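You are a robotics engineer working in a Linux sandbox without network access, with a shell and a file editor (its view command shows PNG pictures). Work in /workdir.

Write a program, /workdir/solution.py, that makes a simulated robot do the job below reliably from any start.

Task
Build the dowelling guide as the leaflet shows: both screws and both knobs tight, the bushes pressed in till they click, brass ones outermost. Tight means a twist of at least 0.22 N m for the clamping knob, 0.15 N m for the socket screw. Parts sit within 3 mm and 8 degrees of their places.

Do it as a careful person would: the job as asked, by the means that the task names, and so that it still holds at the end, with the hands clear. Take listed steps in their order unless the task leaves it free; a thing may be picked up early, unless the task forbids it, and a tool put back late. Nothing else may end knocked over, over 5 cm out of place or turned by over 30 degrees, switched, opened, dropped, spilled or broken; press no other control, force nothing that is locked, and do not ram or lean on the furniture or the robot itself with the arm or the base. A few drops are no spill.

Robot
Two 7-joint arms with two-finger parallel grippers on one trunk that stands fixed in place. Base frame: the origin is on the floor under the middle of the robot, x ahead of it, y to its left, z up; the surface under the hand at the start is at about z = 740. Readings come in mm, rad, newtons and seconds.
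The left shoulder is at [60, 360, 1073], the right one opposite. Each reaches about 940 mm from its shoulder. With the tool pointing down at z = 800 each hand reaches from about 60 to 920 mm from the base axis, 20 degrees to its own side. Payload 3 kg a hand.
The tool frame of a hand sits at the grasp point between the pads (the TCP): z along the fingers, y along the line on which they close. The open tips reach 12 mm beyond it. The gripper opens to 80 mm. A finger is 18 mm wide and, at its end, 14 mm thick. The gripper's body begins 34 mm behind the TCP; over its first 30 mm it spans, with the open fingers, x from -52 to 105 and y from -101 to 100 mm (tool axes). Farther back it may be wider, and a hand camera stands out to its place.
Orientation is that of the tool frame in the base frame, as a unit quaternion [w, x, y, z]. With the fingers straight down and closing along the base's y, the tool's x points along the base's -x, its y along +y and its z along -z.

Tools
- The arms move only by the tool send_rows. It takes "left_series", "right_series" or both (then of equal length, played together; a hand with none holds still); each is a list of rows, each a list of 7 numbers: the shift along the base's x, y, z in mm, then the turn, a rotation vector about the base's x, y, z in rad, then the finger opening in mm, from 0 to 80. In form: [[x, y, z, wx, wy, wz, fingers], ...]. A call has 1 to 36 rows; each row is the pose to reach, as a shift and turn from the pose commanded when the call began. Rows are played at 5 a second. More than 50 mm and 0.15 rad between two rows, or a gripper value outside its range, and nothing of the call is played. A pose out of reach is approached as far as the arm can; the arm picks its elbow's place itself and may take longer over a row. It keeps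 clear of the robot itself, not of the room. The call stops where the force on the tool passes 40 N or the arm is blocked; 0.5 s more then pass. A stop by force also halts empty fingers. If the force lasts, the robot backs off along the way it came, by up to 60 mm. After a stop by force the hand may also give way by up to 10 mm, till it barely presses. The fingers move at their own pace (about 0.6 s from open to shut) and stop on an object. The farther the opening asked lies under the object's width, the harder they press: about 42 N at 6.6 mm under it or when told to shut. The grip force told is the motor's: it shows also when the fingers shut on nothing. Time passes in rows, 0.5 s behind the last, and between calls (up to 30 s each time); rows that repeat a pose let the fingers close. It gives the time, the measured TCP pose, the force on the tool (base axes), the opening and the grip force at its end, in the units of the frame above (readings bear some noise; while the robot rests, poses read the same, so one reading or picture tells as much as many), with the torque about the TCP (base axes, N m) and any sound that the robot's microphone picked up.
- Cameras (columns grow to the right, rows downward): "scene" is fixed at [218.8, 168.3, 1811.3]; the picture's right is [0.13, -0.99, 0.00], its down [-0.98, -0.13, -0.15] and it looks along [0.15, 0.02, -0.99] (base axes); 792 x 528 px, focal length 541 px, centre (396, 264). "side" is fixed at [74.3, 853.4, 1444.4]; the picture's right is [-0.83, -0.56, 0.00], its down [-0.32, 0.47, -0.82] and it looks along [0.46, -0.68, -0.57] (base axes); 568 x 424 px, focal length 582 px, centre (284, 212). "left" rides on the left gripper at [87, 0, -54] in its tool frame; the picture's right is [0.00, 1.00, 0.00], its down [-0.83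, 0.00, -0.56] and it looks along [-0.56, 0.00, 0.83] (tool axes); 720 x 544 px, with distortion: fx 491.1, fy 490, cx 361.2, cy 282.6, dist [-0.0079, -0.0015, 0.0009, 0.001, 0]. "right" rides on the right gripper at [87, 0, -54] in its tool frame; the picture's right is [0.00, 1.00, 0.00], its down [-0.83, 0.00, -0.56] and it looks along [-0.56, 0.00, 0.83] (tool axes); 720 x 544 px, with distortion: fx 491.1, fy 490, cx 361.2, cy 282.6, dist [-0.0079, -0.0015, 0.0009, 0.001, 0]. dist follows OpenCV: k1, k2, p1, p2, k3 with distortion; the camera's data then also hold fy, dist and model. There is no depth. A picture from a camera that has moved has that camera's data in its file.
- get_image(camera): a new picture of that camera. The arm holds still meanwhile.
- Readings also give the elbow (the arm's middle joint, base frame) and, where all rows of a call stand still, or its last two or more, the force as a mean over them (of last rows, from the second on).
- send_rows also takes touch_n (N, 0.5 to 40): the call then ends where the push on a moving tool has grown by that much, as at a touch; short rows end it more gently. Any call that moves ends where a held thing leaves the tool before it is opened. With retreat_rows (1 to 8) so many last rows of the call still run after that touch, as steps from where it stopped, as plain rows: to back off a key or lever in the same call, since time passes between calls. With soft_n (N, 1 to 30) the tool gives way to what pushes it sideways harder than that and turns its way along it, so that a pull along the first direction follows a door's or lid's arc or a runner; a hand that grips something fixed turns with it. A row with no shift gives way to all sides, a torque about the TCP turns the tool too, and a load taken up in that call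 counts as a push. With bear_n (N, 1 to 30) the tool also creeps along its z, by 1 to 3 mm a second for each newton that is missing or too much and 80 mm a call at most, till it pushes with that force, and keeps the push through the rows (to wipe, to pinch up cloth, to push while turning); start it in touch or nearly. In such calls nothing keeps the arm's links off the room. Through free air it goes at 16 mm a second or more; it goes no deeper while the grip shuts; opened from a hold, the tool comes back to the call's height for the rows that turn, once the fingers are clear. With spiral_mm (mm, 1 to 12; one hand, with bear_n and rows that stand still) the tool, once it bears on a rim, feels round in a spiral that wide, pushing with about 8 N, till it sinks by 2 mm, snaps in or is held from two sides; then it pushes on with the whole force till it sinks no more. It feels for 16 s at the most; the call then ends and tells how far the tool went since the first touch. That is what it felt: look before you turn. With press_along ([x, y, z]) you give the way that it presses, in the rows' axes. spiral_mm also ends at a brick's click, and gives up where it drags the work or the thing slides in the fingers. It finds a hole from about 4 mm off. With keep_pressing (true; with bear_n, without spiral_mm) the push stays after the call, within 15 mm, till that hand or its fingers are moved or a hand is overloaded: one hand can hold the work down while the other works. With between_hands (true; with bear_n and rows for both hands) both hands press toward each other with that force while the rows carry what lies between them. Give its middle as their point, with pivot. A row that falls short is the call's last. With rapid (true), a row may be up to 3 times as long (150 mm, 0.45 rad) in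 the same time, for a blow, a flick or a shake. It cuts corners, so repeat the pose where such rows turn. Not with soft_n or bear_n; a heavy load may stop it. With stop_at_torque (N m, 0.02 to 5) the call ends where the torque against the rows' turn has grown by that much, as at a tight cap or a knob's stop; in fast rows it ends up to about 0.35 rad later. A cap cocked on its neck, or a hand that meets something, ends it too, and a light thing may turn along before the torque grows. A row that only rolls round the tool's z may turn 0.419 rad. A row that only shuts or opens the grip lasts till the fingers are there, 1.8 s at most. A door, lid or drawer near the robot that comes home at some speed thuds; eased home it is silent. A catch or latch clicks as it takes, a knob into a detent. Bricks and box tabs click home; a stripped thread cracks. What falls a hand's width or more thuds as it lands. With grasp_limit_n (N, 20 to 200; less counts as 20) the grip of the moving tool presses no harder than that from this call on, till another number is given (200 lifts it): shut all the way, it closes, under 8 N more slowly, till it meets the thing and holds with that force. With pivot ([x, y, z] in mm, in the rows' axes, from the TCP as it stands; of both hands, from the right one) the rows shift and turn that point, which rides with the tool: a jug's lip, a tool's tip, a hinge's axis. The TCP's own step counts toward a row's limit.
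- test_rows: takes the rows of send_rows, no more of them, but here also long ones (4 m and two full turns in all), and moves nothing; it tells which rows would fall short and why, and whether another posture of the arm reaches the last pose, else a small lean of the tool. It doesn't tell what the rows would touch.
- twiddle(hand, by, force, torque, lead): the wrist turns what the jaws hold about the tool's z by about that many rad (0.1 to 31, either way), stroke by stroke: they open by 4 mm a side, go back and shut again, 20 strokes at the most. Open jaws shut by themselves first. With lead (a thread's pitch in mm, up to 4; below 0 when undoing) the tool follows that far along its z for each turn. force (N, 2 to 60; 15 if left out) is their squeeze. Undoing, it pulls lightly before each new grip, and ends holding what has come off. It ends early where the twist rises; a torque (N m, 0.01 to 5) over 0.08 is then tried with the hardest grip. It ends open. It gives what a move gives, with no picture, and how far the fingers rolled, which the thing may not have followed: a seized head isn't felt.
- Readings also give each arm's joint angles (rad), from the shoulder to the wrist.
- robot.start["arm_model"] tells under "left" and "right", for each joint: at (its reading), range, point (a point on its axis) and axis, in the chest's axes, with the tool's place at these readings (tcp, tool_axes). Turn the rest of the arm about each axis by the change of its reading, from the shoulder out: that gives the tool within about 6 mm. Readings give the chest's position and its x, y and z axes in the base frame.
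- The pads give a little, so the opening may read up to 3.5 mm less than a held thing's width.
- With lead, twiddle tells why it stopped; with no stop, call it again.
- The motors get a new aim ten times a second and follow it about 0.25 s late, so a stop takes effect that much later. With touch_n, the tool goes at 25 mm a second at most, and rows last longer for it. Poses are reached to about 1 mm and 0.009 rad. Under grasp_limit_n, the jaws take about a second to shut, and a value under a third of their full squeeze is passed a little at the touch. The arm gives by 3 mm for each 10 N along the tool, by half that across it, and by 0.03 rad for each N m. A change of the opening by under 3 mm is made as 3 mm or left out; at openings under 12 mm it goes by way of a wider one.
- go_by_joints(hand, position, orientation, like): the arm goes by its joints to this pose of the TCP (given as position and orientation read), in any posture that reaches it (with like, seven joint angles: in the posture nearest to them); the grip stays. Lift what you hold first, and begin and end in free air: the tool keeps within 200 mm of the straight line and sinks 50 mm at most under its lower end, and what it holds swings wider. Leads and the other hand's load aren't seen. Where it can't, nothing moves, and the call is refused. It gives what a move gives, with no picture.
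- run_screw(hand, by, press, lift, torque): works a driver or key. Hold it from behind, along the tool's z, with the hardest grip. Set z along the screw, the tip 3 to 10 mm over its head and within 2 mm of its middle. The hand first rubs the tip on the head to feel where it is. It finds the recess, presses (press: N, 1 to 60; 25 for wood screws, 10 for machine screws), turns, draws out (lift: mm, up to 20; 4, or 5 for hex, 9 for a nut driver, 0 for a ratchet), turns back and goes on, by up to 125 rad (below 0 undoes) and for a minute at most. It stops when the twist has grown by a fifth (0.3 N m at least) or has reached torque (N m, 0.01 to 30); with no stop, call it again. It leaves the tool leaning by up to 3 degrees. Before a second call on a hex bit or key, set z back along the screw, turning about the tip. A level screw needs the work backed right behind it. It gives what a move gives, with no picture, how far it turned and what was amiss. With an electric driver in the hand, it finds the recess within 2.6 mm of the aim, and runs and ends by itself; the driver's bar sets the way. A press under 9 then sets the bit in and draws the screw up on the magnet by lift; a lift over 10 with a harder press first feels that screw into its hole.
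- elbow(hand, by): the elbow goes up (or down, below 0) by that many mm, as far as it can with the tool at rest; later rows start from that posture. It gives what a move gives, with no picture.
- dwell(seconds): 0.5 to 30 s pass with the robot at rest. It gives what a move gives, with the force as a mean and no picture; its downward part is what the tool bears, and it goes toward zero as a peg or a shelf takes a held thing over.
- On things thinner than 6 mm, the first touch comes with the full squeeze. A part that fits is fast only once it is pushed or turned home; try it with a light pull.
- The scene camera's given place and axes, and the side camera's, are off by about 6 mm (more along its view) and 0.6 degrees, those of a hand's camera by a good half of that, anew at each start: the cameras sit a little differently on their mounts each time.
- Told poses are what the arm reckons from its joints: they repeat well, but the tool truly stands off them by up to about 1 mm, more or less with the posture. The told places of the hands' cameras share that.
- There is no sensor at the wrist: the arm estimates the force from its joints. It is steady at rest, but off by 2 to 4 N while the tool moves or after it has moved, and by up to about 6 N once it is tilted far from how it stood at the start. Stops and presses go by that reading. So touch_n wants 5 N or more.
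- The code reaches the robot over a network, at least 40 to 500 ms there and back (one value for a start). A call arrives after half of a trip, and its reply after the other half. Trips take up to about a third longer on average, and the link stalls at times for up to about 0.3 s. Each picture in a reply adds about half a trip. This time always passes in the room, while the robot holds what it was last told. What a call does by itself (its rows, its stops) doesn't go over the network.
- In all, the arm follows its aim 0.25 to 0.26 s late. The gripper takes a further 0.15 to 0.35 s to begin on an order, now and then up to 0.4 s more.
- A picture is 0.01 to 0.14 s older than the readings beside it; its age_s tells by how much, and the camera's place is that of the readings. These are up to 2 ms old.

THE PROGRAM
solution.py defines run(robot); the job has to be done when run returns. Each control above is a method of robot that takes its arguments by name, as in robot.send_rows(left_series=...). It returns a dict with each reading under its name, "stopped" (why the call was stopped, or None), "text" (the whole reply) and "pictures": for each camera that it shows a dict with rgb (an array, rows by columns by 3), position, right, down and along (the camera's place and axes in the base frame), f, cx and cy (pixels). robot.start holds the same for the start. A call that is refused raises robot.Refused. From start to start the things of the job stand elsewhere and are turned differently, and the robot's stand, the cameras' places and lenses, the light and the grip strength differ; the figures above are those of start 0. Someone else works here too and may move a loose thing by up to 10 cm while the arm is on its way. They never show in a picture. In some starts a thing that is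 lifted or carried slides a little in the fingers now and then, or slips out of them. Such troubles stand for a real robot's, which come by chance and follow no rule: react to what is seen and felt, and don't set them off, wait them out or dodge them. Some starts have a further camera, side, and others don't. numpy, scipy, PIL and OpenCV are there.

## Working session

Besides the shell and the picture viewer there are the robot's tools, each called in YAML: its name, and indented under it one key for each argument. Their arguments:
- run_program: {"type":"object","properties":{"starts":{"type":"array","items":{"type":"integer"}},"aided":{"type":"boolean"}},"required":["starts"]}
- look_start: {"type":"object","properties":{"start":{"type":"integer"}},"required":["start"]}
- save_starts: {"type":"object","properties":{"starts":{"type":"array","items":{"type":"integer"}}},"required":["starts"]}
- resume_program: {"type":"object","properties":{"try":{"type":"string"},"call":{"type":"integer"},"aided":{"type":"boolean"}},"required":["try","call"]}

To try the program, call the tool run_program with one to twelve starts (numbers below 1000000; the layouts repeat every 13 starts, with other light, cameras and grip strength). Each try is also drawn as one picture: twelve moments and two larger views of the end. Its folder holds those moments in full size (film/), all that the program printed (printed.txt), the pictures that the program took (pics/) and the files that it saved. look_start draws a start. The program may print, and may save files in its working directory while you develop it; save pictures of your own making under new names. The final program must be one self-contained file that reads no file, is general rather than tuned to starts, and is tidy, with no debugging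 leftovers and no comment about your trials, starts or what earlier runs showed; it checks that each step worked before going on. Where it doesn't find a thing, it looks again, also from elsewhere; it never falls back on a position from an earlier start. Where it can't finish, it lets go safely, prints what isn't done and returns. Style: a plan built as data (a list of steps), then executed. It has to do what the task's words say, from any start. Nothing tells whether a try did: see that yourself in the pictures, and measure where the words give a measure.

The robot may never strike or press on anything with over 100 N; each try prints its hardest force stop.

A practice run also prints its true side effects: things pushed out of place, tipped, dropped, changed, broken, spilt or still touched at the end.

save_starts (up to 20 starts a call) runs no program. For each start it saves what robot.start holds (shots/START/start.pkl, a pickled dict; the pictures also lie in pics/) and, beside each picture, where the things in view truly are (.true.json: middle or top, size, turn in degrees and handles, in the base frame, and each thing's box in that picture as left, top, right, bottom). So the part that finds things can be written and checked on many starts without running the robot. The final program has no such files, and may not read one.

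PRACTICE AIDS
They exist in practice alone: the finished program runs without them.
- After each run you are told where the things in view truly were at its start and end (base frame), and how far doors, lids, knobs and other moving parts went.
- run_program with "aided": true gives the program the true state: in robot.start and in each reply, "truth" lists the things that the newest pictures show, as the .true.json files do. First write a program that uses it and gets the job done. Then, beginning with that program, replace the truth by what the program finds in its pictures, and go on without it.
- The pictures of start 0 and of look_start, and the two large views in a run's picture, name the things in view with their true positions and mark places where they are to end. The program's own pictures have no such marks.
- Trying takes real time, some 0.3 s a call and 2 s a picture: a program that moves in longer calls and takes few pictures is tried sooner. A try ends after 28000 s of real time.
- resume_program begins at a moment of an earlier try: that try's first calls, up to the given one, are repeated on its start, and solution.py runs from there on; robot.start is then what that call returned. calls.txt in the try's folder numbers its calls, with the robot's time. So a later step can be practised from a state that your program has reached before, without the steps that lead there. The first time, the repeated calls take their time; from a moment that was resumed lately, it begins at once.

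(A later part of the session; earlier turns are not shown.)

```bash
cd /workdir; cat src/j_cell.py
```

```text
# ---------------------------------------------------------------- the robot at its work place

CRUISE = TABLE + 112    # the fingers, and what they carry, travel above this level
AWKWARD = 100           # the cost of a grip that is taken only if there is no other way
ACROSS_GRAIN = turn(Z, 40) @ X  # stereo needs its baseline slanted to the grain of the wood


@dataclass(frozen=True)
class Seat:
    """Where a part goes, in the frame of its anchor. It is guided over the last `entry` mm of its way down, and
    in once it is within `play` of the place. The hand may lean by `lean` degrees, and lets go `drop` mm early.
    From the place it may be screwed down by `thread` mm."""
    kind: Kind
    anchor: Kind
    place: tuple
    entry: float
    play: float = 3.0
    lean: float = 23.0
    drop: float = 0.0
    thread: float = 0.0
    yaw: float = 0.0

    def pose(self, world):
        return world.the(self.anchor).pose @ Pose(self.place, turn(Z, self.yaw))

    def goals(self, world, rise=0.0):
        pose = self.pose(world).shifted((self.drop + rise) * Z)
        return [pose @ likeness for likeness in self.kind.likenesses()]


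def nearest_turn(poses, pose):
    return max(poses, key=lambda other: np.trace(other.R @ pose.R.T))


def swept(hand, start, end, opening=0):
    """The points that a hand and its load pass through between two poses."""
    points = np.vstack([BODY_SKIN, finger_skin(0, round(max(hand.width, opening)))[::3]])
    if hand.load:
        points = np.vstack([points, hand.grasp(hand.load.shape.sample)])
    return np.array([pose(points) for pose in [start] + hand.between(start, end, 16)])


class Cell:
    """Looks, moves, takes things and puts them down."""

    def __init__(self, robot):
        readings = dict(robot.start)
        self.hands = [Hand(robot, readings, name) for name in ("left", "right")]
        self.world, self.centre, self.key_seat, self.surveys = World(), None, None, 0
        self.shunned = []   # closing directions of the grips that failed in this step

    @property
    def clicked(self):
        return any(hand.clicked for hand in self.hands)

    def forget_clicks(self):
        for hand in self.hands:
            hand.clicked = False

    def other(self, hand):
        return self.hands[hand is self.hands[0]]

    def relief(self, *without):
        return self.world.relief(*without, *(hand.load for hand in self.hands))

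    # ------------------------------------------------------------ moving

    def together(self, *goals):
        """Move both hands at once, high above the table."""
        paths = [hand.between(hand.pose, goal, 45) for hand, goal in zip(self.hands, goals)]
        count = max(map(len, paths)) + 1
        for first in range(0, count, 36):
            rows = {hand.name + "_series": hand.rows((path + path[-1:] * count)[first:min(count, first + 36)])
                    for hand, path in zip(self.hands, paths)}
            if self.hands[0].call("send_rows", **rows)["stopped"]:
                raise Trouble("a hand met something on its way")

    def route(self, hand, goal, opening=0):
        """Legs that lead up, across at a level that clears everything, and down to the goal."""
        relief, start = self.relief(), hand.pose
        for level in np.arange(CRUISE, CRUISE + 300, 8):
            up, across = (Pose((*pose.p[:2], max(pose.p[2], level)), pose.R) for pose in (start, goal))
            points = swept(hand, up, across, opening)
            if points[..., 2].min() >= CRUISE and relief.gap(points, 12).min() > 10:
                return [(up, 25), (across, 42), (goal, 12)]
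        raise Trouble(f"the {hand.name} hand has no free way")

    def rest(self, hand, afresh=False):
        """Send a hand home, and have its arm unwind there if need be."""
        if not near(hand.pose, hand.home, 30, 20):
            legs = self.route(hand, hand.home)
            hand.go(*legs[:3 if hand.reaches(legs) else 1])
        if afresh or hand.wound_up or not near(hand.pose, hand.home, 30, 20):
            hand.unwind()

    def park(self):
        for hand in sorted(self.hands, key=lambda hand: -hand.pose.p[2]):
            self.rest(hand)

    def travel(self, hand, goal, opening=None, then=(), alone=True):
        """Go to the goal, if the arm can get there and on through the poses `then`."""
        if alone:
            self.rest(self.other(hand))
        for afresh in (False, True):
            if afresh:
                self.rest(hand, afresh)
            up, *legs = self.route(hand, goal, opening or 0)
            if hand.reaches([up, *legs, *((pose, 25) for pose in then)]):
                break
        else:
            hand.barred += [goal, *then]
            raise OutOfReach(f"the {hand.name} hand cannot get to its place")
        if opening is None:
            return hand.go(up, *legs)
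        if up[0].p[2] > hand.pose.p[2] + 1:
            hand.go(up)
        hand.opening = opening
        hand.go(*legs)

    # ------------------------------------------------------------ looking

    def find_plate(self, views):
        """The rough pose of the blue plate, from views that all show it."""
        points = np.pad(Relief.ground_plan(2), ((0, 0), (0, 0), (0, 1)), constant_values=TABLE + 22)
        share = np.mean([view.sees(points) * BLUE.match(view.tints(points)) for view in views], axis=0) ** 2
        for clarity, cell, yaw in peaks(share, 1, 40, 208, 1):
            if clarity > 0.15:
                return Pose(points[cell] - 10 * Z, turn(Z, yaw))
        return None

    def calibrate(self):
        """Work out, from views of the blue plate, how each camera sits and how the two arms' readings differ."""
        for hand in self.hands:
            hand.opening = 20.0
        for x, y in ((0, 0), (0, 130), (0, -130), (90, 0), (-60, 0)):
            self.together(*(Pose((390 + x, y + 200 * hand.side, 1100), turn(Z, -35 * hand.side) @ turn(Y, 5) @ DOWN)
                            for hand in self.hands))
            firsts = [hand.look() for hand in self.hands]
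            if rough := self.find_plate(firsts):
                break
        else:
            raise Trouble("the blue plate is not to be seen")
        plates, slack = [], (20, 20, 0.1, 0.01, 0.01, 5)
        for hand, first in zip(self.hands, firsts):
            views = []
            for ahead, aside, distance, yaw, lean in ((0, 0, 230, 50, 5), (20, 0, 250, 0, 30), (-20, 130, 320, -20, 22),
                                                      (40, 0, 240, -90, 0), (40, 0, 250, -140, 25)):
                pose = viewpoint(rough.p + (ahead, aside * hand.side, 10), distance, yaw * hand.side, lean)
                self.together(*(pose if one is hand else one.home for one in self.hands))
                views.append(hand.look())
            plate = self.find_plate(views) or rough
            plate = fit(PLATE.shape, plate, views, slack, (28, 20, 14, 10, 6, 4, 3, 2), calibrate=True)
            first.remount(views[0].mount)
            plate = fit(PLATE.shape, plate, views + [first], slack, (8, 6, 4, 3, 2, 2, 2), calibrate=True)
            if np.mean([agreement(PLATE.shape, plate, [view]) for view in views]) < 0.6:
                raise Trouble(f"the {hand.name} camera's views of the plate do not agree")
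            border = plate(lattice((-45, -35, 35), np.arange(-100, 101, 10), [0]).reshape(-1, 3))
            tints = np.vstack([view.tints(border[view.sees(border)]) for view in views])
            hand.mount, hand.white = first.mount, hand.white + np.median(tints, axis=0)[:2]
            plates.append(plate.p)
        for hand, place in zip(self.hands, plates):
            hand.bias = hand.bias + np.mean(plates, axis=0) - place
        self.centre = np.mean(plates, axis=0) + 58 * X

    def photograph(self):
        """Pairs of views that cover the work place and the leaflets. Each time they are from elsewhere."""
        self.park()
        slant, shift = ((0, 0), (30, 25), (-30, -25), (-12, 40))[self.surveys % 4]
        self.surveys += 1
        pairs = []
        for hand in self.hands[::-1]:
            hand.opening = 20.0
            for target, *aim in (((10 + 110 * hand.side + shift, 0, 0), 350, slant, 18 - 4 * hand.side),
                                 ((300, 150, 100), 400, 0, -18), ((120 + shift, 190, 0), 350, slant, 14),
                                 ((-100 + shift, 190, 0), 350, slant, 22)):
                pose = viewpoint(self.centre + np.multiply(target, (1, hand.side, 1)), *aim)
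                across = unit(np.cross((pose @ CAMERA).axis, ACROSS_GRAIN))
                pairs.append([])
                for step in (-25, 25):
                    self.together(*(pose.shifted(step * across) if one is hand else one.home for one in self.hands))
                    pairs[-1].append(hand.look())
        return pairs

    def survey(self, *needed):
        """See where everything is: from above, then from close by where in doubt. Again if needed kinds are missing."""
        world = self.world
        if self.centre is None:
            self.calibrate()
        for _ in range(3):
            survey = Survey(world, self.centre, self.photograph())
            doubts = survey.run()
            for kind in world.missing():
                for thing in [thing for thing in doubts if thing.kind is kind and world.vacant(kind, thing.pose)][:3]:
                    if kind in world.missing() and self.inspect(thing, SURE) and world.vacant(kind, thing.pose):
                        world.add(kind, thing.pose)
            survey.mark_clutter()
            self.centre = next((board.pose.p + 12 * Z for board in world.all(BOARD)), self.centre)
            missing = [kind.name for kind in world.missing() if kind in (BOARD, BASE, *needed)]
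            if not missing:
                return
        raise Trouble("not to be found: " + ", ".join(missing))

    def refit(self, thing, view, least=FAIR, most=np.inf):
        """Correct a thing's pose from a new view, unless by more than `most` mm. Tells whether the view shows it."""
        kind, others = self.world.looks(thing.kind), self.world.beside(thing)
        flat = min(thing.pose.tilt, 180 - thing.pose.tilt) < 0.5 or thing.seated
        slack, best = (3, 3, 0.01, 0.01, 0.01, 5) if flat else (1.5, 1.5, 0.2, 1, 1, 3), (0, None)
        for doubt, reaches in ((0, (10, 6, 4, 3, 2)), (0.12, (30, 22, 15, 10, 6, 4, 3, 2))):
            if best[0] < (SURE if kind.grips else 0.6):
                pose = fit(kind.shape, thing.pose, [view], slack, reaches, others)
                best = likeliest([best, (merit(kind, pose, [view], others) - doubt, pose)])
        seen = borne_out(thing, *best, least)
        if seen and near(best[1], thing.pose, most):
            self.world.update(thing, best[1])
        return seen

    def refit_seat(self, seat, view):
        """Correct the pose of what the seat is in. Tells whether the view shows it."""
        carrier, anchor = (self.world.the(kind) for kind in (STAND if seat.anchor is STAND else BASE, seat.anchor))
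        seen = self.refit(carrier, view)
        return anchor is not carrier and self.refit(anchor, view, most=1.5 if seen else np.inf) or seen

    def refit_load(self, hand, *views):
        """Correct where the load sits in the fingers, if enough of it shows."""
        thing, best = hand.load, (0, None)
        others = self.world.beside(thing) + [hand.as_obstacle()] * (len(views) > 1)
        if sum(len(outline(thing.shape, thing.pose, view, others)[0]) for view in views) < 24:
            return
        firm = (0.4, 0.4, 1, 1.5, 4, 1.5) if thing.kind.grips[0].thin else (0.25, 0.2, 1, 0.3, 2, 0.3)
        kind, slides = replace(thing.kind, paint=ANY_COLOUR), (4, -3, 8, 12, 16) if thing.kind is KEY else (4, -3, 8)
        guesses = [(0, 0, firm), (0.06, 0, (0.4, 0.4, 1, 4, 4, 3))] + [(0.15, slide, firm) for slide in slides]
        for doubt, slide, slack in guesses:
            if best[0] < SURE:
                pose = fit(thing.shape, thing.pose.shifted(-slide * Z), views, slack,
                           (14, 10, 6, 4, 3, 3) if slide else (10, 6, 4, 3, 3), others, hand.pose.R)
                best = likeliest([best, (merit(kind, pose, views, others) - doubt, pose)])
        if best[0] < 0.6 * LIKELY:
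            raise Trouble(f"the {thing.kind.name} does not sit in the fingers as it should")
        thing.pose, hand.grasp = best[1], hand.pose.inv() @ best[1]

    def viewpoints(self, hand, place):
        """Poses from which a hand can see a place from different sides."""
        relief, found = self.relief(), []
        for off in (100, 0, -100):
            poses = (viewpoint(place, distance, hand.mid_yaw(place) + off + more, lean)
                     for distance in (190, 230, 280, 340) for lean in (4, 20, -12) for more in (0, 25, -25))
            found += islice((pose for pose in poses
                             if hand.effort(pose) < 9 and has_room(relief, pose.R, pose.p, 0, 80, 10, 15)), 1)
        return found

    def inspect(self, thing, least=FAIR):
        """Work out a thing's pose anew from close views. Tells whether it is still about where it was."""
        world, views = self.world, []
        kind, place, others = world.looks(thing.kind), thing.pose(thing.kind.landmark), world.beside(thing)
        plans = [(hand, self.viewpoints(hand, place)) for hand in self.hands]
        hand, poses = min(plans, key=lambda plan: sum(plan[0].effort(pose) - 20 for pose in plan[1]))
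        for pose in poses:
            self.travel(hand, pose, None if hand.load else 30)
            views.append(hand.look())
        if not views:
            return False
        ground = world.relief(thing, *(other for other in others if other.kind.grips and not other.seated))
        best, yaw = settle(kind, thing.pose, views, ground, others), heading(thing.pose.R[:, 1]) - 90
        for leaning in (False, True):
            if best[0] < SURE + 0.1:
                best = likeliest([best, search(kind, place, yaw, leaning, views, ground, others)])
        if seen := borne_out(thing, *best, least):
            world.update(thing, best[1])
        return seen

    # ------------------------------------------------------------ taking

    def plan_pick(self, thing, seat=None):
        """The best grip on a thing: to put it in the seat, else to pass it to the other hand, else to set it aside."""
        relief, goals, kind = self.relief(thing), seat and seat.goals(self.world, -1.2), thing.kind
        takes = cache(lambda hand: straight_takes(relief, self.other(hand), kind, goals))
        if not kind.period and 1 < thing.pose.tilt < 179:
            axis, across = thing.pose.axis, unit(np.cross(Z, thing.pose.axis))
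            thing.pose = Pose(thing.pose.p, np.column_stack([across, np.cross(axis, across), axis]))

        def off_axis(R):
            return min(angle(R[:, 2], -Z), angle(R[:, 2], Z) if kind.flips else 180)

        routes = ((0, lambda R: off_axis(R) <= seat.lean,
                   lambda hand, held, width: putting(relief, hand, goals, held, width, seat.lean).cost),
                  (30, lambda R: angle(R[:, 2], -Z) > 72 or kind.flips,
                   lambda hand, held, width: passing(hand, held, width, takes(hand)).cost),
                  (70, lambda R: True,
                   lambda hand, held, width: 0.1 * off_axis(held.R)))
        best = Move(200)
        for toll, wanted, onward in routes if seat else routes[-1:]:
            if toll < best.cost:
                move = picking(relief, self.hands, thing, wanted, onward, self.shunned, best.cost - toll)
                best = replace(move, cost=move.cost + toll) if move.tool else best
        return best

    def plan_drag(self, thing):
        """The best way to slide a thing to where it can be taken, near the board. Small parts in the way go along."""
        small = [other for other in self.world.beside(thing) if other.kind.small and not other.seated]
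        fixed, relief, best = self.relief(thing, *small), self.relief(thing), (np.inf,)
        off = thing.middle - self.centre
        ways = [way for way in drags(fixed, relief, self.hands, thing)
                if (np.abs(off + way[3]) < np.maximum(np.abs(off) + 20, (180, 250, 99))).all()]
        ways.sort(key=lambda way: way[0] - 0.3 * np.linalg.norm(way[3]))
        for cost, hand, tool, shift in ways[:24]:
            moved = Thing(thing.kind, thing.pose.shifted(shift))
            bumps = relief.gap(moved.pose(moved.shape.sample), 1) < fixed.gap(moved.pose(moved.shape.sample), 1) - 2
            cost, bound = cost + 15 * bumps, 60 - 0.3 * np.linalg.norm(shift)
            cost += picking(fixed if bumps else relief, self.hands, moved, lambda R: True, lambda *_: 0, (),
                            min(bound, best[0] - cost)).cost
            if cost < best[0] - 0.01:
                best = cost, hand, tool, shift
        return best[1:]

    def make_room(self, thing):
        """Take away a small part that lies beside a thing."""
        gaps = {other: np.linalg.norm(other.middle - thing.middle) - thing.shape.radius
                for other in self.world.beside(thing) if other.kind.small and not other.seated}
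        for other in sorted(gaps, key=gaps.get):
            if gaps[other] < 70 and self.plan_pick(other).tool:
                return self.set_aside(self.pick(lambda: [other]))
        raise Trouble(f"the {thing.kind.name} lies where the fingers cannot get at it")

    def drag(self, hand, tool, shift):
        self.travel(hand, tool.shifted(60 * Z), 0, [tool, tool.shifted(shift)])
        hand.go((tool.shifted(40 * Z), 8))
        hand.feel(tool.shifted(-4 * Z), 6, 4)
        start, end = hand.pose.shifted(-2.5 * Z), hand.pose.shifted(shift - 2.5 * Z)
        hand.play([start, start, *hand.between(start, end, 4), end], touch_n=25)
        hand.go((hand.pose.shifted(8 * Z), 4), (hand.pose.shifted(40 * Z), 10))

    def close_on(self, hand, thing, move):
        """Shut the fingers, which stand about at the move's pose, and check what they find."""
        hand.fingers(0)
        if not move.width - 4.5 < hand.width < move.width + 1.5:
            found = hand.width
            hand.fingers(move.opening)
            raise Trouble(f"the fingers shut to {found:.1f} mm on the {thing.kind.name}")
        off = hand.pose.inv()(move.tool.p) * (1, 0, 1)
        hand.load, hand.grasp, hand.load_width = thing, Pose(off) @ move.held.inv(), hand.width

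    def first_choice(self, things, seat):
        """The first of the things that can be taken well, or else the one that can be taken best, and the move."""
        plans = []
        for thing in things:
            if all(move.cost > AWKWARD for _, move in plans):
                plans.append((thing, self.plan_pick(thing, seat)))
        return min(plans, key=lambda plan: plan[1].cost)

    def approach(self, choice, seat):
        """Bring a hand over a thing of the choice, which is freed first if it is hemmed in, and see that it still lies
        there. Tells the thing and the move that takes it."""
        inspected, doubted = [], []
        for trial in range(12):
            thing, move = self.first_choice(choice(), seat)
            tricky = thing in doubted or thing.pose.tilt > 0.5 or move.cost > AWKWARD or self.shunned
            if tricky and thing not in inspected:
                inspected.append(thing)
                if not self.inspect(thing):
                    raise Trouble(f"the {thing.kind.name} is no longer where it was")
            elif move.cost > AWKWARD and (trial < 5 or not move.tool) and (plan := self.plan_drag(thing)):
                self.drag(*plan)
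                self.survey(thing.kind)
                inspected.clear()
            elif not move.tool:
                self.make_room(thing)
                inspected.clear()
            else:
                was = thing.pose
                self.travel(move.hand, backed(move.tool, 42), move.opening, [move.tool, move.tool.shifted(60 * Z)])
                if not self.refit(thing, move.hand.look()) and thing not in doubted:
                    doubted.append(thing)
                    inspected.clear()
                elif np.linalg.norm(thing.middle - was(thing.shape.middle)) < 3:
                    return thing, replace(move, tool=thing.pose @ was.inv() @ move.tool)
        raise Trouble(f"the {thing.kind.name} does not keep still")

    def pick(self, choice, seat=None):
        """Take one of the things that choice() lists. Tells the hand that holds it."""
        thing, move = self.approach(choice, seat)
        hand = move.hand
        self.shunned.append(move.tool.R[:, 1])
        hand.go((backed(move.tool, 30), 8))
        if hand.feel(backed(move.tool, -move.sink)):
            if not near(hand.pose, backed(move.tool, -move.sink / 2), 3 + move.sink / 2):
                raise Trouble(f"the fingers met something on their way to the {thing.kind.name}")
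            hand.play([hand.pose.shifted(0.4 * Z)])
        self.close_on(hand, thing, move)
        self.lift(hand)
        self.refit_load(hand, hand.look())
        self.shunned.pop()
        return hand

    def lift(self, hand):
        """Raise the load and, where there is room, bring it in from the table's edge, over which it could be lost."""
        if hand.load.kind is KEY and 1 < hand.load.pose.tilt < 12:  # askew in its hole, it would lift the stand
            hand.go((hand.pose.turned(swing(hand.load.pose.axis, Z), hand.load.pose(10 * Z)), 2))
        relief, clear = self.relief(), hand.pose.shifted(24 * Z)
        inward = np.clip(self.centre[0] - 90 - clear.p[0], 0, 70)
        *goals, straight = (clear.shifted(26 * Z + share * inward * X) for share in (1, 0.5, 0))
        goal = next((goal for goal in goals if relief.gap(swept(hand, clear, goal), 8).min() > 4), straight)
        hand.go((clear, 6), (goal, 13))

    def hand_over(self, giver, take):
        """Pass the giver's load to the other hand."""
        thing, taker = giver.load, take.hand
        given = take.tool @ take.held.inv() @ giver.grasp.inv()
        self.travel(giver, given, then=[backed(given, 150)])
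        view = giver.look()
        self.travel(taker, backed(take.tool, 150), take.opening, [take.tool], alone=False)
        try:
            taker.go((backed(take.tool, 70), 25), (backed(take.tool, 50), 10))
            self.refit_load(giver, view, taker.look())
            take.tool = thing.pose @ take.held
            taker.go((backed(take.tool, 28), 8))
            if taker.feel(take.tool) and not near(taker.pose, take.tool, 2.5):
                raise Trouble(f"the hands met in passing the {thing.kind.name}")
            self.close_on(taker, thing, take)
        except Trouble:
            taker.go((backed(taker.pose, 150), 15))
            raise
        giver.load = None
        giver.fingers(giver.width + 13)
        giver.go((backed(giver.pose, 30), 10), (backed(giver.pose, 150), 30))
        self.rest(giver)
        self.refit_load(taker, taker.look())

    def plan_put(self, hand, seat):
        return putting(self.relief(), hand, seat.goals(self.world, 1), *hand.hold, seat.lean + 7)

    def spares(self, seat):
        """The loose things that go to the seat, the nearest first."""
        if not self.world.loose(seat.kind):
            self.survey(seat.kind)
        place = seat.pose(self.world).p
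        return sorted(self.world.loose(seat.kind), key=lambda thing: np.linalg.norm(thing.middle - place))

    def fetch(self, seat):
        """Get a part into a hand such that it can be put at the seat. Tells that hand."""
        for _ in range(6):
            hand = next((hand for hand in self.hands if hand.load), None) or self.pick(lambda: self.spares(seat), seat)
            if self.plan_put(hand, seat).tool:
                return hand
            takes = straight_takes(self.relief(), self.other(hand), seat.kind, seat.goals(self.world, -1.2))
            take = passing(hand, *hand.hold, takes)
            if take.tool:
                self.hand_over(hand, take)
            else:
                self.set_aside(hand, seat)
        raise Trouble(f"no grip on the {seat.kind.name} will put it in place")

    # ------------------------------------------------------------ putting

    def let_go(self, hand, opening):
        hand.load = None
        hand.fingers(opening)
        hand.go((hand.pose.shifted(15 * Z), 8), (hand.pose.shifted(45 * Z), 15))

    def lay_downs(self, hand):
        """Moves that lay the load down in a way that it will stay, first where the board has the most room."""
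        kind, relief, board = hand.load.kind, self.relief(), self.world.the(BOARD).pose
        level = board.p[2] + 12
        bare = np.abs(relief.at(Relief.ground_plan()) - level) < 1
        room = np.minimum(cv2.distanceTransform(bare.astype(np.uint8), cv2.DIST_L2, 3), 55)
        places = board(lattice(np.arange(-140, 101, 20), np.arange(-210, 211, 20), [12]).reshape(-1, 3))
        places = sorted(places, key=lambda p: 0.03 * np.linalg.norm(p - hand.load.middle) - room[Relief.cells(p)])
        hanging, tilts = Pose(R=DOWN @ hand.grasp.R), kind.tilts + (180,) * kind.flips
        tilt = next((tilt for tilt in tilts if abs(tilt - hanging.tilt) < 48), hanging.tilt)
        rest = swing(hanging.axis, turn(Z, heading(hanging.axis)) @ turn(Y, tilt) @ Z) @ hanging.R
        fingers = finger_skin(round(hand.width), round(hand.width) + 12)
        lowest = np.vstack([kind.shape.sample, hand.grasp.inv()(fingers)])
        for (margin, step), (k, place) in product(((10, 90), (3, 15)), enumerate(places[:150])):
            turns = [turn(Z, yaw) @ rest for yaw in range(k * 15 % step, 360, step)]
            poses = [Pose(place - R @ kind.shape.middle, R) for R in turns]
            poses = [pose.shifted((level + 3 - pose(lowest)[:, 2].min()) * Z) for pose in poses]
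            poses = [pose for pose in poses if relief.gap(pose(kind.shape.sample), margin) > 2]
            if (move := putting(relief, hand, poses, *hand.hold, 48)).tool:
                yield move

    def set_aside(self, hand, seat=None):
        """Lay the load down, if possible where it can be taken again in a way that gets it to the seat."""
        if hand.load.kind is KEY and angle(hand.grasp.axis, -Z) < 40 and self.world.all(STAND):
            return self.let_go(hand, self.lower(hand, self.key_seat))
        moves = list(islice(self.lay_downs(hand), 12 if seat else 1))
        if not moves:
            raise Trouble(f"there is no room to lay the {hand.load.kind.name} down")
        laid = (Thing(hand.load.kind, move.tool.shifted(-3 * Z) @ hand.grasp) for move in moves)
        handy = (move for move, thing in zip(moves, laid) if seat and self.plan_pick(thing, seat).cost < 70)
        move = next(handy, moves[0])
        self.travel(hand, move.tool.shifted(20 * Z), then=[move.tool])
        hand.feel(move.tool.shifted(-8 * Z))
        self.let_go(hand, move.opening)

    def aim_at(self, hand, seat, clearance):
        """Bring the load over the seat, by sight, to that height above its entry. Tells the move that seats it."""
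        world, move = self.world, self.plan_put(hand, seat)
        if not move.tool:
            raise Trouble(f"the {seat.kind.name} has shifted in the fingers")
        self.travel(hand, move.tool.shifted(max(CRUISE - seat.pose(world).p[2], seat.entry + 25) * Z), then=[move.tool])
        for look in range(4):
            view, before = hand.look(), move.tool
            self.refit_load(hand, view)
            hidden = look and seat.kind is BAR
            if not hidden and not self.refit_seat(seat, view) and look == 0:
                raise Trouble(f"the {seat.anchor.name} is no longer where it was")
            move.tool = nearest_turn(seat.goals(world), hand.load.pose) @ hand.grasp.inv()
            over = move.tool.shifted((seat.entry + clearance) * Z)
            hand.go(*[(Pose((*over.p[:2], hand.pose.p[2]), over.R), 10)] * (look == 0), (over, 10))
            if look and near(move.tool, before, 1.5):
                break
        return move

    def lower(self, hand, seat):
        """Let the load down into the seat, feeling round where it catches. Tells the opening that frees it."""
        for _ in range(3):
            move = self.aim_at(hand, seat, 5)
            level, caught = move.tool.p[2], np.inf
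            hand.feel(move.tool.shifted(-(0 if seat.drop else 2) * Z))
            for spiral in (False, True, False, True, False):
                if hand.pose.p[2] <= level + seat.play or spiral and hand.pose.p[2] > caught - 1:
                    break
                if spiral:
                    caught = hand.pose.p[2]
                    hand.play([hand.pose] * 3, bear_n=10, spiral_mm=3, press_along=[0, 0, -1])
                else:
                    hand.feel(Pose((*hand.pose.p[:2], level - 1), hand.pose.R), force=10)
            if hand.pose.p[2] <= level + seat.play:
                return move.opening
            hand.go((Pose((*hand.pose.p[:2], level + seat.entry + 12), hand.pose.R), 5))
        raise Trouble(f"the {seat.kind.name} does not go in")
```

```bash
cd /workdir; cat src/i_grasp.py; cat src/h_hand.py
```

```text
# ---------------------------------------------------------------- choosing how to hold things

# The gripper's body, its camera and the wrist, as boxes in the tool frame.
BODY = np.array([((-25, -101, -46), (25, 101, PALM)), ((-32, -103, -110), (32, 103, -46)),
                 ((-53, -18, -86), (-28, 18, -44)), ((30, -17, -72), (106, 17, -41)),
                 ((-52, -52, -250), (52, 52, -110))], float)
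# From roomy to tight: a cost, the jaws' play, the margins round the fingers and round the body.
ROOMS = ((0, 12, 4, 8), (3, 8, 2.5, 6), (7, 5, 1.5, 5), (20, 5, 1.5, 1))


def finger_boxes(width, opening):
    """The room that the fingers pass through between that width and that opening."""
    return np.array([np.sort([(-half, side * width / 2, rear), (half, side * (opening / 2 + thickness), front)], axis=0)
                     for side in (1, -1)
                     for half, thickness, rear, front in ((9, 14, -8, TIP), (9.7, 19, -20, -8), (10.5, 26, PALM, -20))])


def box_skins(boxes, spacing):
    """Points on the boxes' sides and front faces."""
    skins = []
    for low, high in boxes:
        ticks = (np.linspace(a, b, 2 + int((b - a) / step)) for a, b, step in zip(low, high, spacing))
        points = lattice(*ticks).reshape(-1, 3)
        skins.append(points[(points[:, :2] == low[:2]).any(1) | (points == high).any(1)])
    return np.vstack(skins)


def box_distance(points, boxes):
    beyond = np.maximum(boxes[:, None, 0] - points, points - boxes[:, None, 1])
    return float(np.linalg.norm(np.maximum(beyond, 0), axis=2).min())


BODY_SKIN = box_skins(BODY, (10, 10, 22))


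@cache
def finger_skin(width, opening):
    return box_skins(finger_boxes(width, opening), (3.1, 3.1, 6.5))


def has_room(relief, R, places, width, opening, margin, body_margin, sparse=1):
    """For each of the TCP's places: whether the fingers and the gripper's body stay clear of the relief."""
    fingers, body = (places[..., None, :] + skin[::sparse] @ R.T for skin in (finger_skin(width, opening), BODY_SKIN))
    return (relief.gap(fingers, margin) > 0.6) & (relief.gap(body, body_margin) > 0.7 * body_margin)


def roomiest(relief, tool, width, extra=0):
    """How far the fingers can open round a thing of that width, and a cost for how tight that is."""
    for cost, play, *margins in ROOMS:
        if has_room(relief, tool.R, tool.p, width, width + play + extra, *margins):
            return cost, width + play + extra
    return np.inf, None


@dataclass(frozen=True, eq=False)
class Holds:
    """The ways to take a grip from one direction: the tool's rotation and its places, in the frame of the grip, whose
    x is the line on which the jaws close. Each place has a cost, and a way by which the fingers had better sink."""
    grip: Grip
    frames: list
    R: np.ndarray
    places: np.ndarray
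    costs: np.ndarray
    sinks: np.ndarray


@cache
def holds(kind):
    found = []
    for grip in kind.grips:
        middle = (grip.low + grip.high) / 2 * Z
        turns = [turn(Z, side) for side in grip.sides] or [turn(Y, 90), turn(Y, -90)]
        frames = [Pose(middle + slide * Y, R) for slide in sorted(grip.slides, key=abs) for R in turns]
        height = grip.high - grip.low if grip.sides else grip.span
        patch = lattice([0], np.linspace(-0.5, 0.5, 9) * grip.span, np.linspace(-0.5, 0.5, 21) * height).reshape(-1, 3)
        for swivel in np.arange(0, 360, 7.5):
            R = turn(X, swivel) @ np.column_stack([Y, X, -Z])
            touch, skin = patch @ R, frames[0].inv()(kind.shape.skin[::3]) @ R
            wide = skin[np.abs(skin[:, 1]) > grip.width / 2 + 1]
            options = []
            for u, depth in lattice(np.arange(-12.5, 13, 2.5), np.arange(1.3, 25)).reshape(-1, 2):
                v = TIP - depth - touch[:, 2].min()
                x, z = touch[:, 0] + u, touch[:, 2] + v
                on = (np.abs(x) <= 9) & (z >= PAD) & (z <= TIP)
                free = v + min(wide[np.abs(wide[:, 0] + u) < 10.8, 2].min(initial=99) - TIP - 1.5,
                               skin[np.abs(skin[:, 0] + u) < 30, 2].min() - PALM - 4)
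                if on.mean() >= 0.14 and free >= 0:
                    bite, spare = TIP - z[on].mean(), skin[:, 2].max() + v - TIP
                    cost = (8 * (1 - on.mean()) + 0.4 * abs(x[on].mean()) + 0.1 * abs(u) + 0.8 * max(0, 3 - spare)
                            + 1.5 * max(0, 5 - bite) + 4 * max(0, 3 - bite) + 25 * (bite < 1.5 and not grip.thin)
                            + 0.1 * abs(bite - 8))
                    options.append((-R @ (u, 0, v), cost, np.clip(5 - bite, 0, free)))
            if options:
                options.sort(key=lambda option: option[1])
                found.append(Holds(grip, frames, R, *map(np.array, zip(*options))))
    return found


@dataclass
class Move:
    """A hand's pose for taking or putting a thing, its opening there, and a cost for how awkward that is.
    `held` is the tool's pose in the thing's frame while the fingers are shut on it, `width` apart.
    In taking, they go `sink` mm further if the ground lets them."""
    cost: float = np.inf
    hand: Hand = None
    tool: Pose = None
    held: Pose = None
    opening: float = None
    width: float = None
    sink: float = 0.0


def droop(frame):
    """A cost for holding a long thing off its middle. Held by its very end, it may turn out of the fingers."""
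    return 0.1 * abs(frame.p[1]) + 60 * (abs(frame.p[1]) > 50)


def cheapest(moves):
    return min(moves, key=lambda move: move.cost, default=Move())


def picking(relief, hands, thing, wanted, onward, shunned, bound):
    """The best way to take a thing with a wanted tool rotation (in the thing's frame) at a cost under the bound.
    onward(hand, tool in the thing's frame, width) is the cost of going on from there."""
    options, best, known, least = [], Move(bound), {}, 0
    for group in holds(thing.kind):
        for frame in group.frames:
            local = frame.R @ group.R
            if not wanted(local) or (thing.pose.R @ local)[2, 2] > -0.5:
                continue
            for skew in (0, -8, 8, -16, 16):
                tool = Pose(thing.pose(frame.p), thing.pose.R @ local @ turn(X, skew))
                lean, failures = 180 - tool.tilt, sum(angle(tool.R[:, 1], y) < 20 for y in shunned)
                cost = 0.15 * lean + 0.35 * abs(skew) + droop(frame) + 6 * failures
                options += [(cost + hand.effort(tool), hand, group, frame, tool, skew) for hand in hands if lean < 48]
    for cost, hand, group, frame, tool, skew in sorted(options, key=lambda option: option[0] + option[2].costs[0]):
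        if cost + group.costs[0] + least >= best.cost:
            break
        width, extra = group.grip.width, abs(skew) // 2
        places = tool.p + group.places @ group.R @ tool.R.T
        for k in np.flatnonzero(has_room(relief, tool.R, places, width, width + 5 + extra, 1.5, 1, sparse=7)):
            if cost + group.costs[k] + least >= best.cost:
                break
            key, place = (hand, group, k, frame.p[1], skew * group.grip.thin), Pose(places[k], tool.R)
            if cost + group.costs[k] + known.get(key, least) < best.cost:
                tightness, opening = roomiest(relief, place, width, extra)
                held = thing.pose.inv() @ place if group.grip.thin else frame @ Pose(group.places[k], group.R)
                if tightness < np.inf and key not in known:
                    known[key] = onward(hand, held, width)
                if (total := cost + group.costs[k] + tightness + known.get(key, 0)) < best.cost:
                    best, least = Move(total, hand, place, held, opening, width, group.sinks[k]), min(known.values())
    return best


def putting(relief, hand, goals, held, width, most_lean):
    """The best of the goals for a thing in whose frame the tool stands at `held`."""
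    tools = [(0.3 * (180 - tool.tilt) + hand.effort(tool), tool) for tool in (goal @ held for goal in goals)
             if 180 - tool.tilt <= most_lean]
    best = Move()
    for cost, tool in sorted(tools, key=lambda entry: entry[0]):
        if cost < best.cost:
            tightness, opening = roomiest(relief, tool, width)
            best = cheapest([best, Move(cost + tightness, hand, tool, held, opening, width)])
    return best


def hands_apart(given, given_width, taken, taken_width):
    """Whether two hands, at these poses, can come to a thing and leave it without touching each other."""
    fingers, boxes = finger_skin(taken_width, taken_width + 10), finger_boxes(given_width, given_width + 10)
    if box_distance((given.inv() @ taken)(fingers[::9]), boxes) < 2:
        return False
    for come, leave in ((0, 0), (15, 0), (0, 15), (40, 0), (0, 40), (80, 0), (0, 80)):
        local = backed(given, leave).inv() @ backed(taken, come)
        if (box_distance(local(fingers), boxes) < 2 or box_distance(local(fingers[::3]), BODY) < 6
                or box_distance(local(BODY_SKIN), np.vstack([boxes, BODY])) < 8):
            return False
    return True


@cache
def meeting(giver, taker, relative, _barred):
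    """A cost and the giver's pose for passing a thing on. `relative` is the taker's rotation vector in the giver's
    frame; the answer holds as long as the same poses are barred."""
    place, relative, options = (440, 0, 975), rot(relative), [(np.inf, None)]
    spread = np.radians(angle(Z, relative @ Z) / 2)
    for swivel in (0, -18, 18, -32, 32):
        across, down = turn(Z, swivel) @ Y * np.sin(spread) * giver.side, -Z * np.cos(spread)
        start = swing(Z, down - across)
        for pose in (Pose(place, start @ turn(Z, roll)) for roll in range(0, 360, 10)):
            if angle(pose.R @ relative @ Z, down + across) < 12 and (effort := giver.effort(pose)) < np.inf:
                options.append((0.1 * abs(swivel) + effort + taker.effort(pose @ Pose(R=relative)), pose))
    return min(options, key=lambda option: option[0])


def passing(giver, given, width, takes):
    """The first of the other hand's takes that can be done, with its pose in the air."""
    for take in takes:
        if angle(given.axis, take.held.axis) > 72:
            relative, barred = given.inv() @ take.held, (*giver.barred, *take.hand.barred)
            cost, air = meeting(giver, take.hand, tuple(rotvec(relative.R).round(2)), barred)
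            if air and hands_apart(given, width, take.held, take.width):
                return replace(take, cost=take.cost + cost, tool=air @ relative)
    return Move()


def straight_takes(relief, hand, kind, goals):
    """The ways for a hand to hold a thing along its axis such that it can put it at one of the goals."""
    takes = []
    for group in holds(kind):
        if abs(group.R[2, 2]) > 0.999 and group.grip.sides:
            for place, cost in zip(group.places, group.costs):
                tool, width = Pose(place, group.R), group.grip.width
                if abs(place[1]) < 1 and putting(relief, hand, goals, group.frames[0] @ tool, width, 2).tool:
                    takes += [Move(cost + droop(frame), hand, None, frame @ tool, width + 10, width)
                              for frame in group.frames[::1 if kind.period else 2]]
    return sorted(takes, key=lambda take: take.cost)


def tip_presses(hands, spot):
    """Costs, hands and poses in which the lowest part of the shut finger tips is at the spot."""
    presses, leans = [], [np.eye(3)] + [turn(turn(Z, way) @ X, lean) for lean in (12, 26) for way in range(0, 360, 45)]
    for R in (upright(yaw) @ lean for yaw in range(0, 360, 15) for lean in leans):
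        ticks = [[-half * np.sign(rise)] if abs(rise) > 0.02 else [0, -0.6 * half, 0.6 * half]
                 for rise, half in zip(R[2], (8, 13))]
        for x, y in lattice(*ticks).reshape(-1, 2):
            tool = Pose(spot - R @ (x, y, TIP), R)
            cost = 0.3 * (180 - tool.tilt) + 0.3 * np.hypot(x, y)
            presses += [(cost + hand.effort(tool), hand, tool) for hand in hands]
    return [press for press in presses if press[0] < np.inf]


def drags(fixed, relief, hands, thing):
    """Ways to slide a thing along with the finger tips on its top: a cost, the hand, its first pose and the shift.
    The thing keeps off the fixed relief, the hand off the whole one."""
    skin, steps = thing.pose(thing.shape.skin), np.arange(0, 101, 4)
    tops = skin[skin[:, 2] > skin[:, 2].max() - 0.8]

    def tightness(tool, shifts=0):
        return next((cost for cost, _, *margins in ROOMS
                     if has_room(relief, tool.R, tool.p + shifts, 0, 0, *margins, sparse=2).all()), np.inf)

    @cache
    def presses(*spot):
        found = [(cost + tightness(tool), cost, hand, tool) for cost, hand, tool in tip_presses(hands, spot)]
        return sorted((press for press in found if press[0] < np.inf), key=lambda press: press[0])[:150]

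    for way in (turn(Z, yaw) @ X for yaw in range(0, 360, 10)):
        gaps = np.array([np.percentile(skin[::5, 2] - fixed.at(skin[::5] + step * way, 1), 1) for step in steps])
        free = steps[np.logical_and.accumulate((gaps > min(gaps[:2].max(), 0) - 1.5) & (gaps < max(gaps[0], 0) + 2))]
        spot = np.round(tops[tops @ way > (tops @ way).max() - 24].mean(0))
        for length in (length for length in (free.max(initial=0), 0.55 * free.max(initial=0)) if length > 12):
            best, shifts = (np.inf,), np.linspace(0, length, 12)[:, None] * way
            for least, cost, hand, tool in presses(*spot):
                if least < best[0] and (cost := cost + tightness(tool, shifts)) < best[0]:
                    best = cost, hand, tool
            if best[1:]:
                yield best[0] + 0.05 * length, *best[1:], length * way


# ---------------------------------------------------------------- hands

DOWN = np.diag([-1.0, 1.0, -1.0])   # fingers down, camera on the robot's side
TIP, PAD, PALM = 12.0, -6.5, -34.5  # along the tool's z: the finger tips, the pads' rear edge, the gripper's body


def upright(yaw):
    return turn(Z, yaw) @ DOWN


def tool_yaw(pose):
    R = pose.R @ DOWN
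    return heading((R[0, 0] + R[1, 1], R[1, 0] - R[0, 1]))


def backed(pose, distance):
    return pose.shifted(-distance * pose.axis)


def viewpoint(target, distance, yaw, lean):
    """The tool pose from which the hand camera shows the target a little above its picture's middle."""
    R = turn(Z, yaw) @ turn(Y, lean) @ DOWN
    return Pose(target - R @ CAMERA(distance * unit([0, -0.1, 1])), R)


class Hand:
    """One arm with its gripper and camera. `load` is the thing that it holds, `grasp` its pose in the tool frame."""

    def __init__(self, robot, readings, name):
        self.robot, self.readings, self.name = robot, readings, name
        self.side = 1 if name == "left" else -1
        self.shoulder = np.add(readings["chest position"], robot.start["arm_model"][name]["point"][0])
        self.mount, self.bias, self.white = np.zeros(6), np.zeros(3), np.array([0.11, 0.23])
        self.opening = min(self.width, 80.0)
        self.load, self.grasp, self.load_width = None, None, 0.0
        self.home = Pose((440, 470 * self.side, 1040), DOWN)
        self.barred = []        # poses that the arm has turned out not to reach in this step
        self.clicked = False    # whether the part in work has been heard to click

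    @property
    def pose(self):
        w, x, y, z = self.readings[self.name + "_orientation"]
        return Pose(self.readings[self.name + "_position"] + self.bias, Rotation.from_quat([x, y, z, w]).as_matrix())

    @property
    def width(self):
        return float(self.readings[self.name + "_grip_width"])

    @property
    def hold(self):
        """The tool's pose in the frame of its load, and the load's width between the fingers."""
        return self.grasp.inv(), round(self.load_width + 1)

    @property
    def wound_up(self):
        return np.abs(self.readings[self.name + "_joint angles"])[[0, 2, 4]].max() > 0.8

    @property
    def twist(self):
        return float(self.readings[self.name + "_torque"][2])

    @property
    def push(self):
        return float(self.readings[self.name + "_force"][2])

    def posture(self, pose):
        """The arm at a pose, its elbow up: the wrist's distance from the shoulder, how far the tool is bent down from
        the forearm and aside (degrees), and the yaw at which the last joint stands in the middle of its range."""
        axis, flange = pose.axis, pose.p - 207 * pose.axis - self.shoulder
        forearm = flange * (1, 1, 0)
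        for _ in range(2):
            wrist = flange - 88 * unit(forearm - (forearm @ axis) * axis)
            reach, outward = np.linalg.norm(wrist), unit(wrist * (1, 1, 0))
            dip = np.arccos(np.clip((reach ** 2 + 47600) / (786 * reach), -1, 1)) - np.arcsin(wrist[2] / reach) + 0.21
            forearm, inward = np.cos(dip) * outward - np.sin(dip) * Z, -np.sin(dip) * outward - np.cos(dip) * Z
        down = np.degrees(np.arctan2(axis @ inward, axis @ forearm))
        aside = np.degrees(np.arcsin(axis[:2] @ (-outward[1], outward[0])))
        offset = forearm - (forearm @ axis) * axis
        return reach, down, aside, heading(offset + offset[2] / (1 - axis[2]) * axis) - 45 * self.side

    def mid_yaw(self, place):
        return self.posture(Pose(place, DOWN))[3]

    def yaw(self, pose):
        """The pose's yaw, counted the way that the wrist winds."""
        middle = self.posture(pose)[3]
        return middle + wrap(tool_yaw(pose) - middle)

    def effort(self, pose):
        """A cost for how near the pose is to the arm's limits."""
        reach, down, aside, middle = self.posture(pose)
        bend, wound = np.hypot(max(down, 0), aside), abs(wrap(tool_yaw(pose) - middle))
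        barred = any(near(pose, other, 50, 15) for other in self.barred)
        if barred or not 235 < reach < 690 or down < -12 and abs(aside) < 52 or wound > 148:
            return np.inf
        return (0.02 * max(0, reach - 470) + 0.1 * max(0, 290 - reach) + 0.15 * np.clip(30 - down, 0, 50)
                + 0.8 * max(0, 15 - bend) + 4 * (wound / 148) ** 4)

    def between(self, a, b, step):
        """Poses from a to b, turning the way that the wrist allows."""
        lean_a, lean_b = (rotvec(swing(-Z, pose.axis)) for pose in (a, b))
        yaw_a, yaw_b = self.yaw(a), self.yaw(b)
        if np.linalg.norm(rotvec(b.R @ a.R.T)) < 0.3:
            yaw_b = yaw_a + wrap(yaw_b - yaw_a)
        sweep = np.linalg.norm(lean_b - lean_a) + abs(np.radians(yaw_b - yaw_a))
        count = max(1, int(np.ceil(max(np.linalg.norm(b.p - a.p) / step, sweep / 0.135))))
        return [Pose(a.p + t * (b.p - a.p), rot(lean_a + t * (lean_b - lean_a)) @ upright(yaw_a + t * (yaw_b - yaw_a)))
                for t in np.arange(1, count + 1) / count]

    def path(self, legs):
        """Each leg is a pose and the length of the rows towards it."""
        starts = [self.pose] + [pose for pose, _ in legs]
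        return [pose for start, leg in zip(starts, legs) if not near(start, leg[0], 0.5, 0.3)
                for pose in self.between(start, *leg)] + starts[-1:]

    def reaches(self, legs):
        poses = self.path(legs)
        rows = self.rows(poses[::-1][::1 + len(poses) // 36][::-1])
        return "fall short" not in self.call("test_rows", **{self.name + "_series": rows})["text"]

    def rows(self, poses):
        """The poses as shifts and turns from here. Turns run on past half a circle."""
        now, rows, last = self.pose, [], np.zeros(3)
        for pose in poses:
            short = rotvec(pose.R @ now.R.T)
            last = min((short, short - 2 * np.pi * unit(short)), key=lambda vector: np.linalg.norm(vector - last))
            rows.append([float(v) for v in (*(pose.p - now.p), *last, self.opening)])
        return rows

    def call(self, control, **arguments):
        """Use a control of the robot; what the hand holds goes along."""
        try:
            reply = getattr(self.robot, control)(**arguments)
        except self.robot.Refused as refusal:
            raise Trouble(f"{control} was refused: {refusal}") from None
        self.readings.update(reply)
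        heard = reply["text"].partition("heard:")[2].partition("\n")[0]
        self.clicked |= "snap" in heard or "click" in heard
        if self.load:
            self.load.pose = self.pose @ self.grasp
            if "left the tool" in reply["text"] or self.width < 0.5 * self.load_width:
                lost, self.load = self.load, None
                raise Trouble(f"the {lost.kind.name} slipped out of the {self.name} hand")
        return reply

    def play(self, poses, **options):
        """Send the poses as rows. Tells why they ended early, if they did."""
        while poses:
            reply = self.call("send_rows", **{self.name + "_series": self.rows(poses[:36])}, **options)
            poses = poses[36:]
            if reply["stopped"] or "out of reach" in reply["text"]:
                return reply["stopped"] or "out of reach"
        return None

    def go(self, *legs):
        """Move through free air."""
        goal = legs[-1][0]
        for _ in range(2):
            stop = self.play(self.path(legs))
            if stop:
                break
            if near(self.pose, goal, 2, 1.2):
                return
            legs = [(goal, 8)]
        raise Trouble(f"the {self.name} hand did not get to its place: {stop or 'it stays off its aim'}")

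    def feel(self, goal, force=7, step=5):
        """Move slowly to the goal, or till something pushes back twice. Tells whether something did."""
        for _ in range(2):
            if not self.play(self.between(self.pose, goal, step) + [goal], touch_n=force):
                return False
        return True

    def fingers(self, opening, squeeze=200):
        self.opening = float(np.clip(opening, 0, 80))
        self.play([self.pose], grasp_limit_n=squeeze)

    def unwind(self):
        """Go home by the joints, into a posture that leaves them all much room."""
        self.call("go_by_joints", hand=self.name, position=(self.home.p - self.bias).tolist(), orientation=[0, 0, 1, 0],
                  like=[0, -0.4, 0, 2.6, 0, 0.95, -0.3])

    def as_obstacle(self):
        fingers = (Prism(oblong(20, 18, 0, side * (self.width / 2 + 9)), PALM, TIP + 1) for side in (1, -1))
        return Thing(replace(BOARD, shape=Shape(8, *fingers)), self.pose)

    def look(self):
        return View(self.call("get_image", camera=self.name)["pictures"][self.name], self)
```

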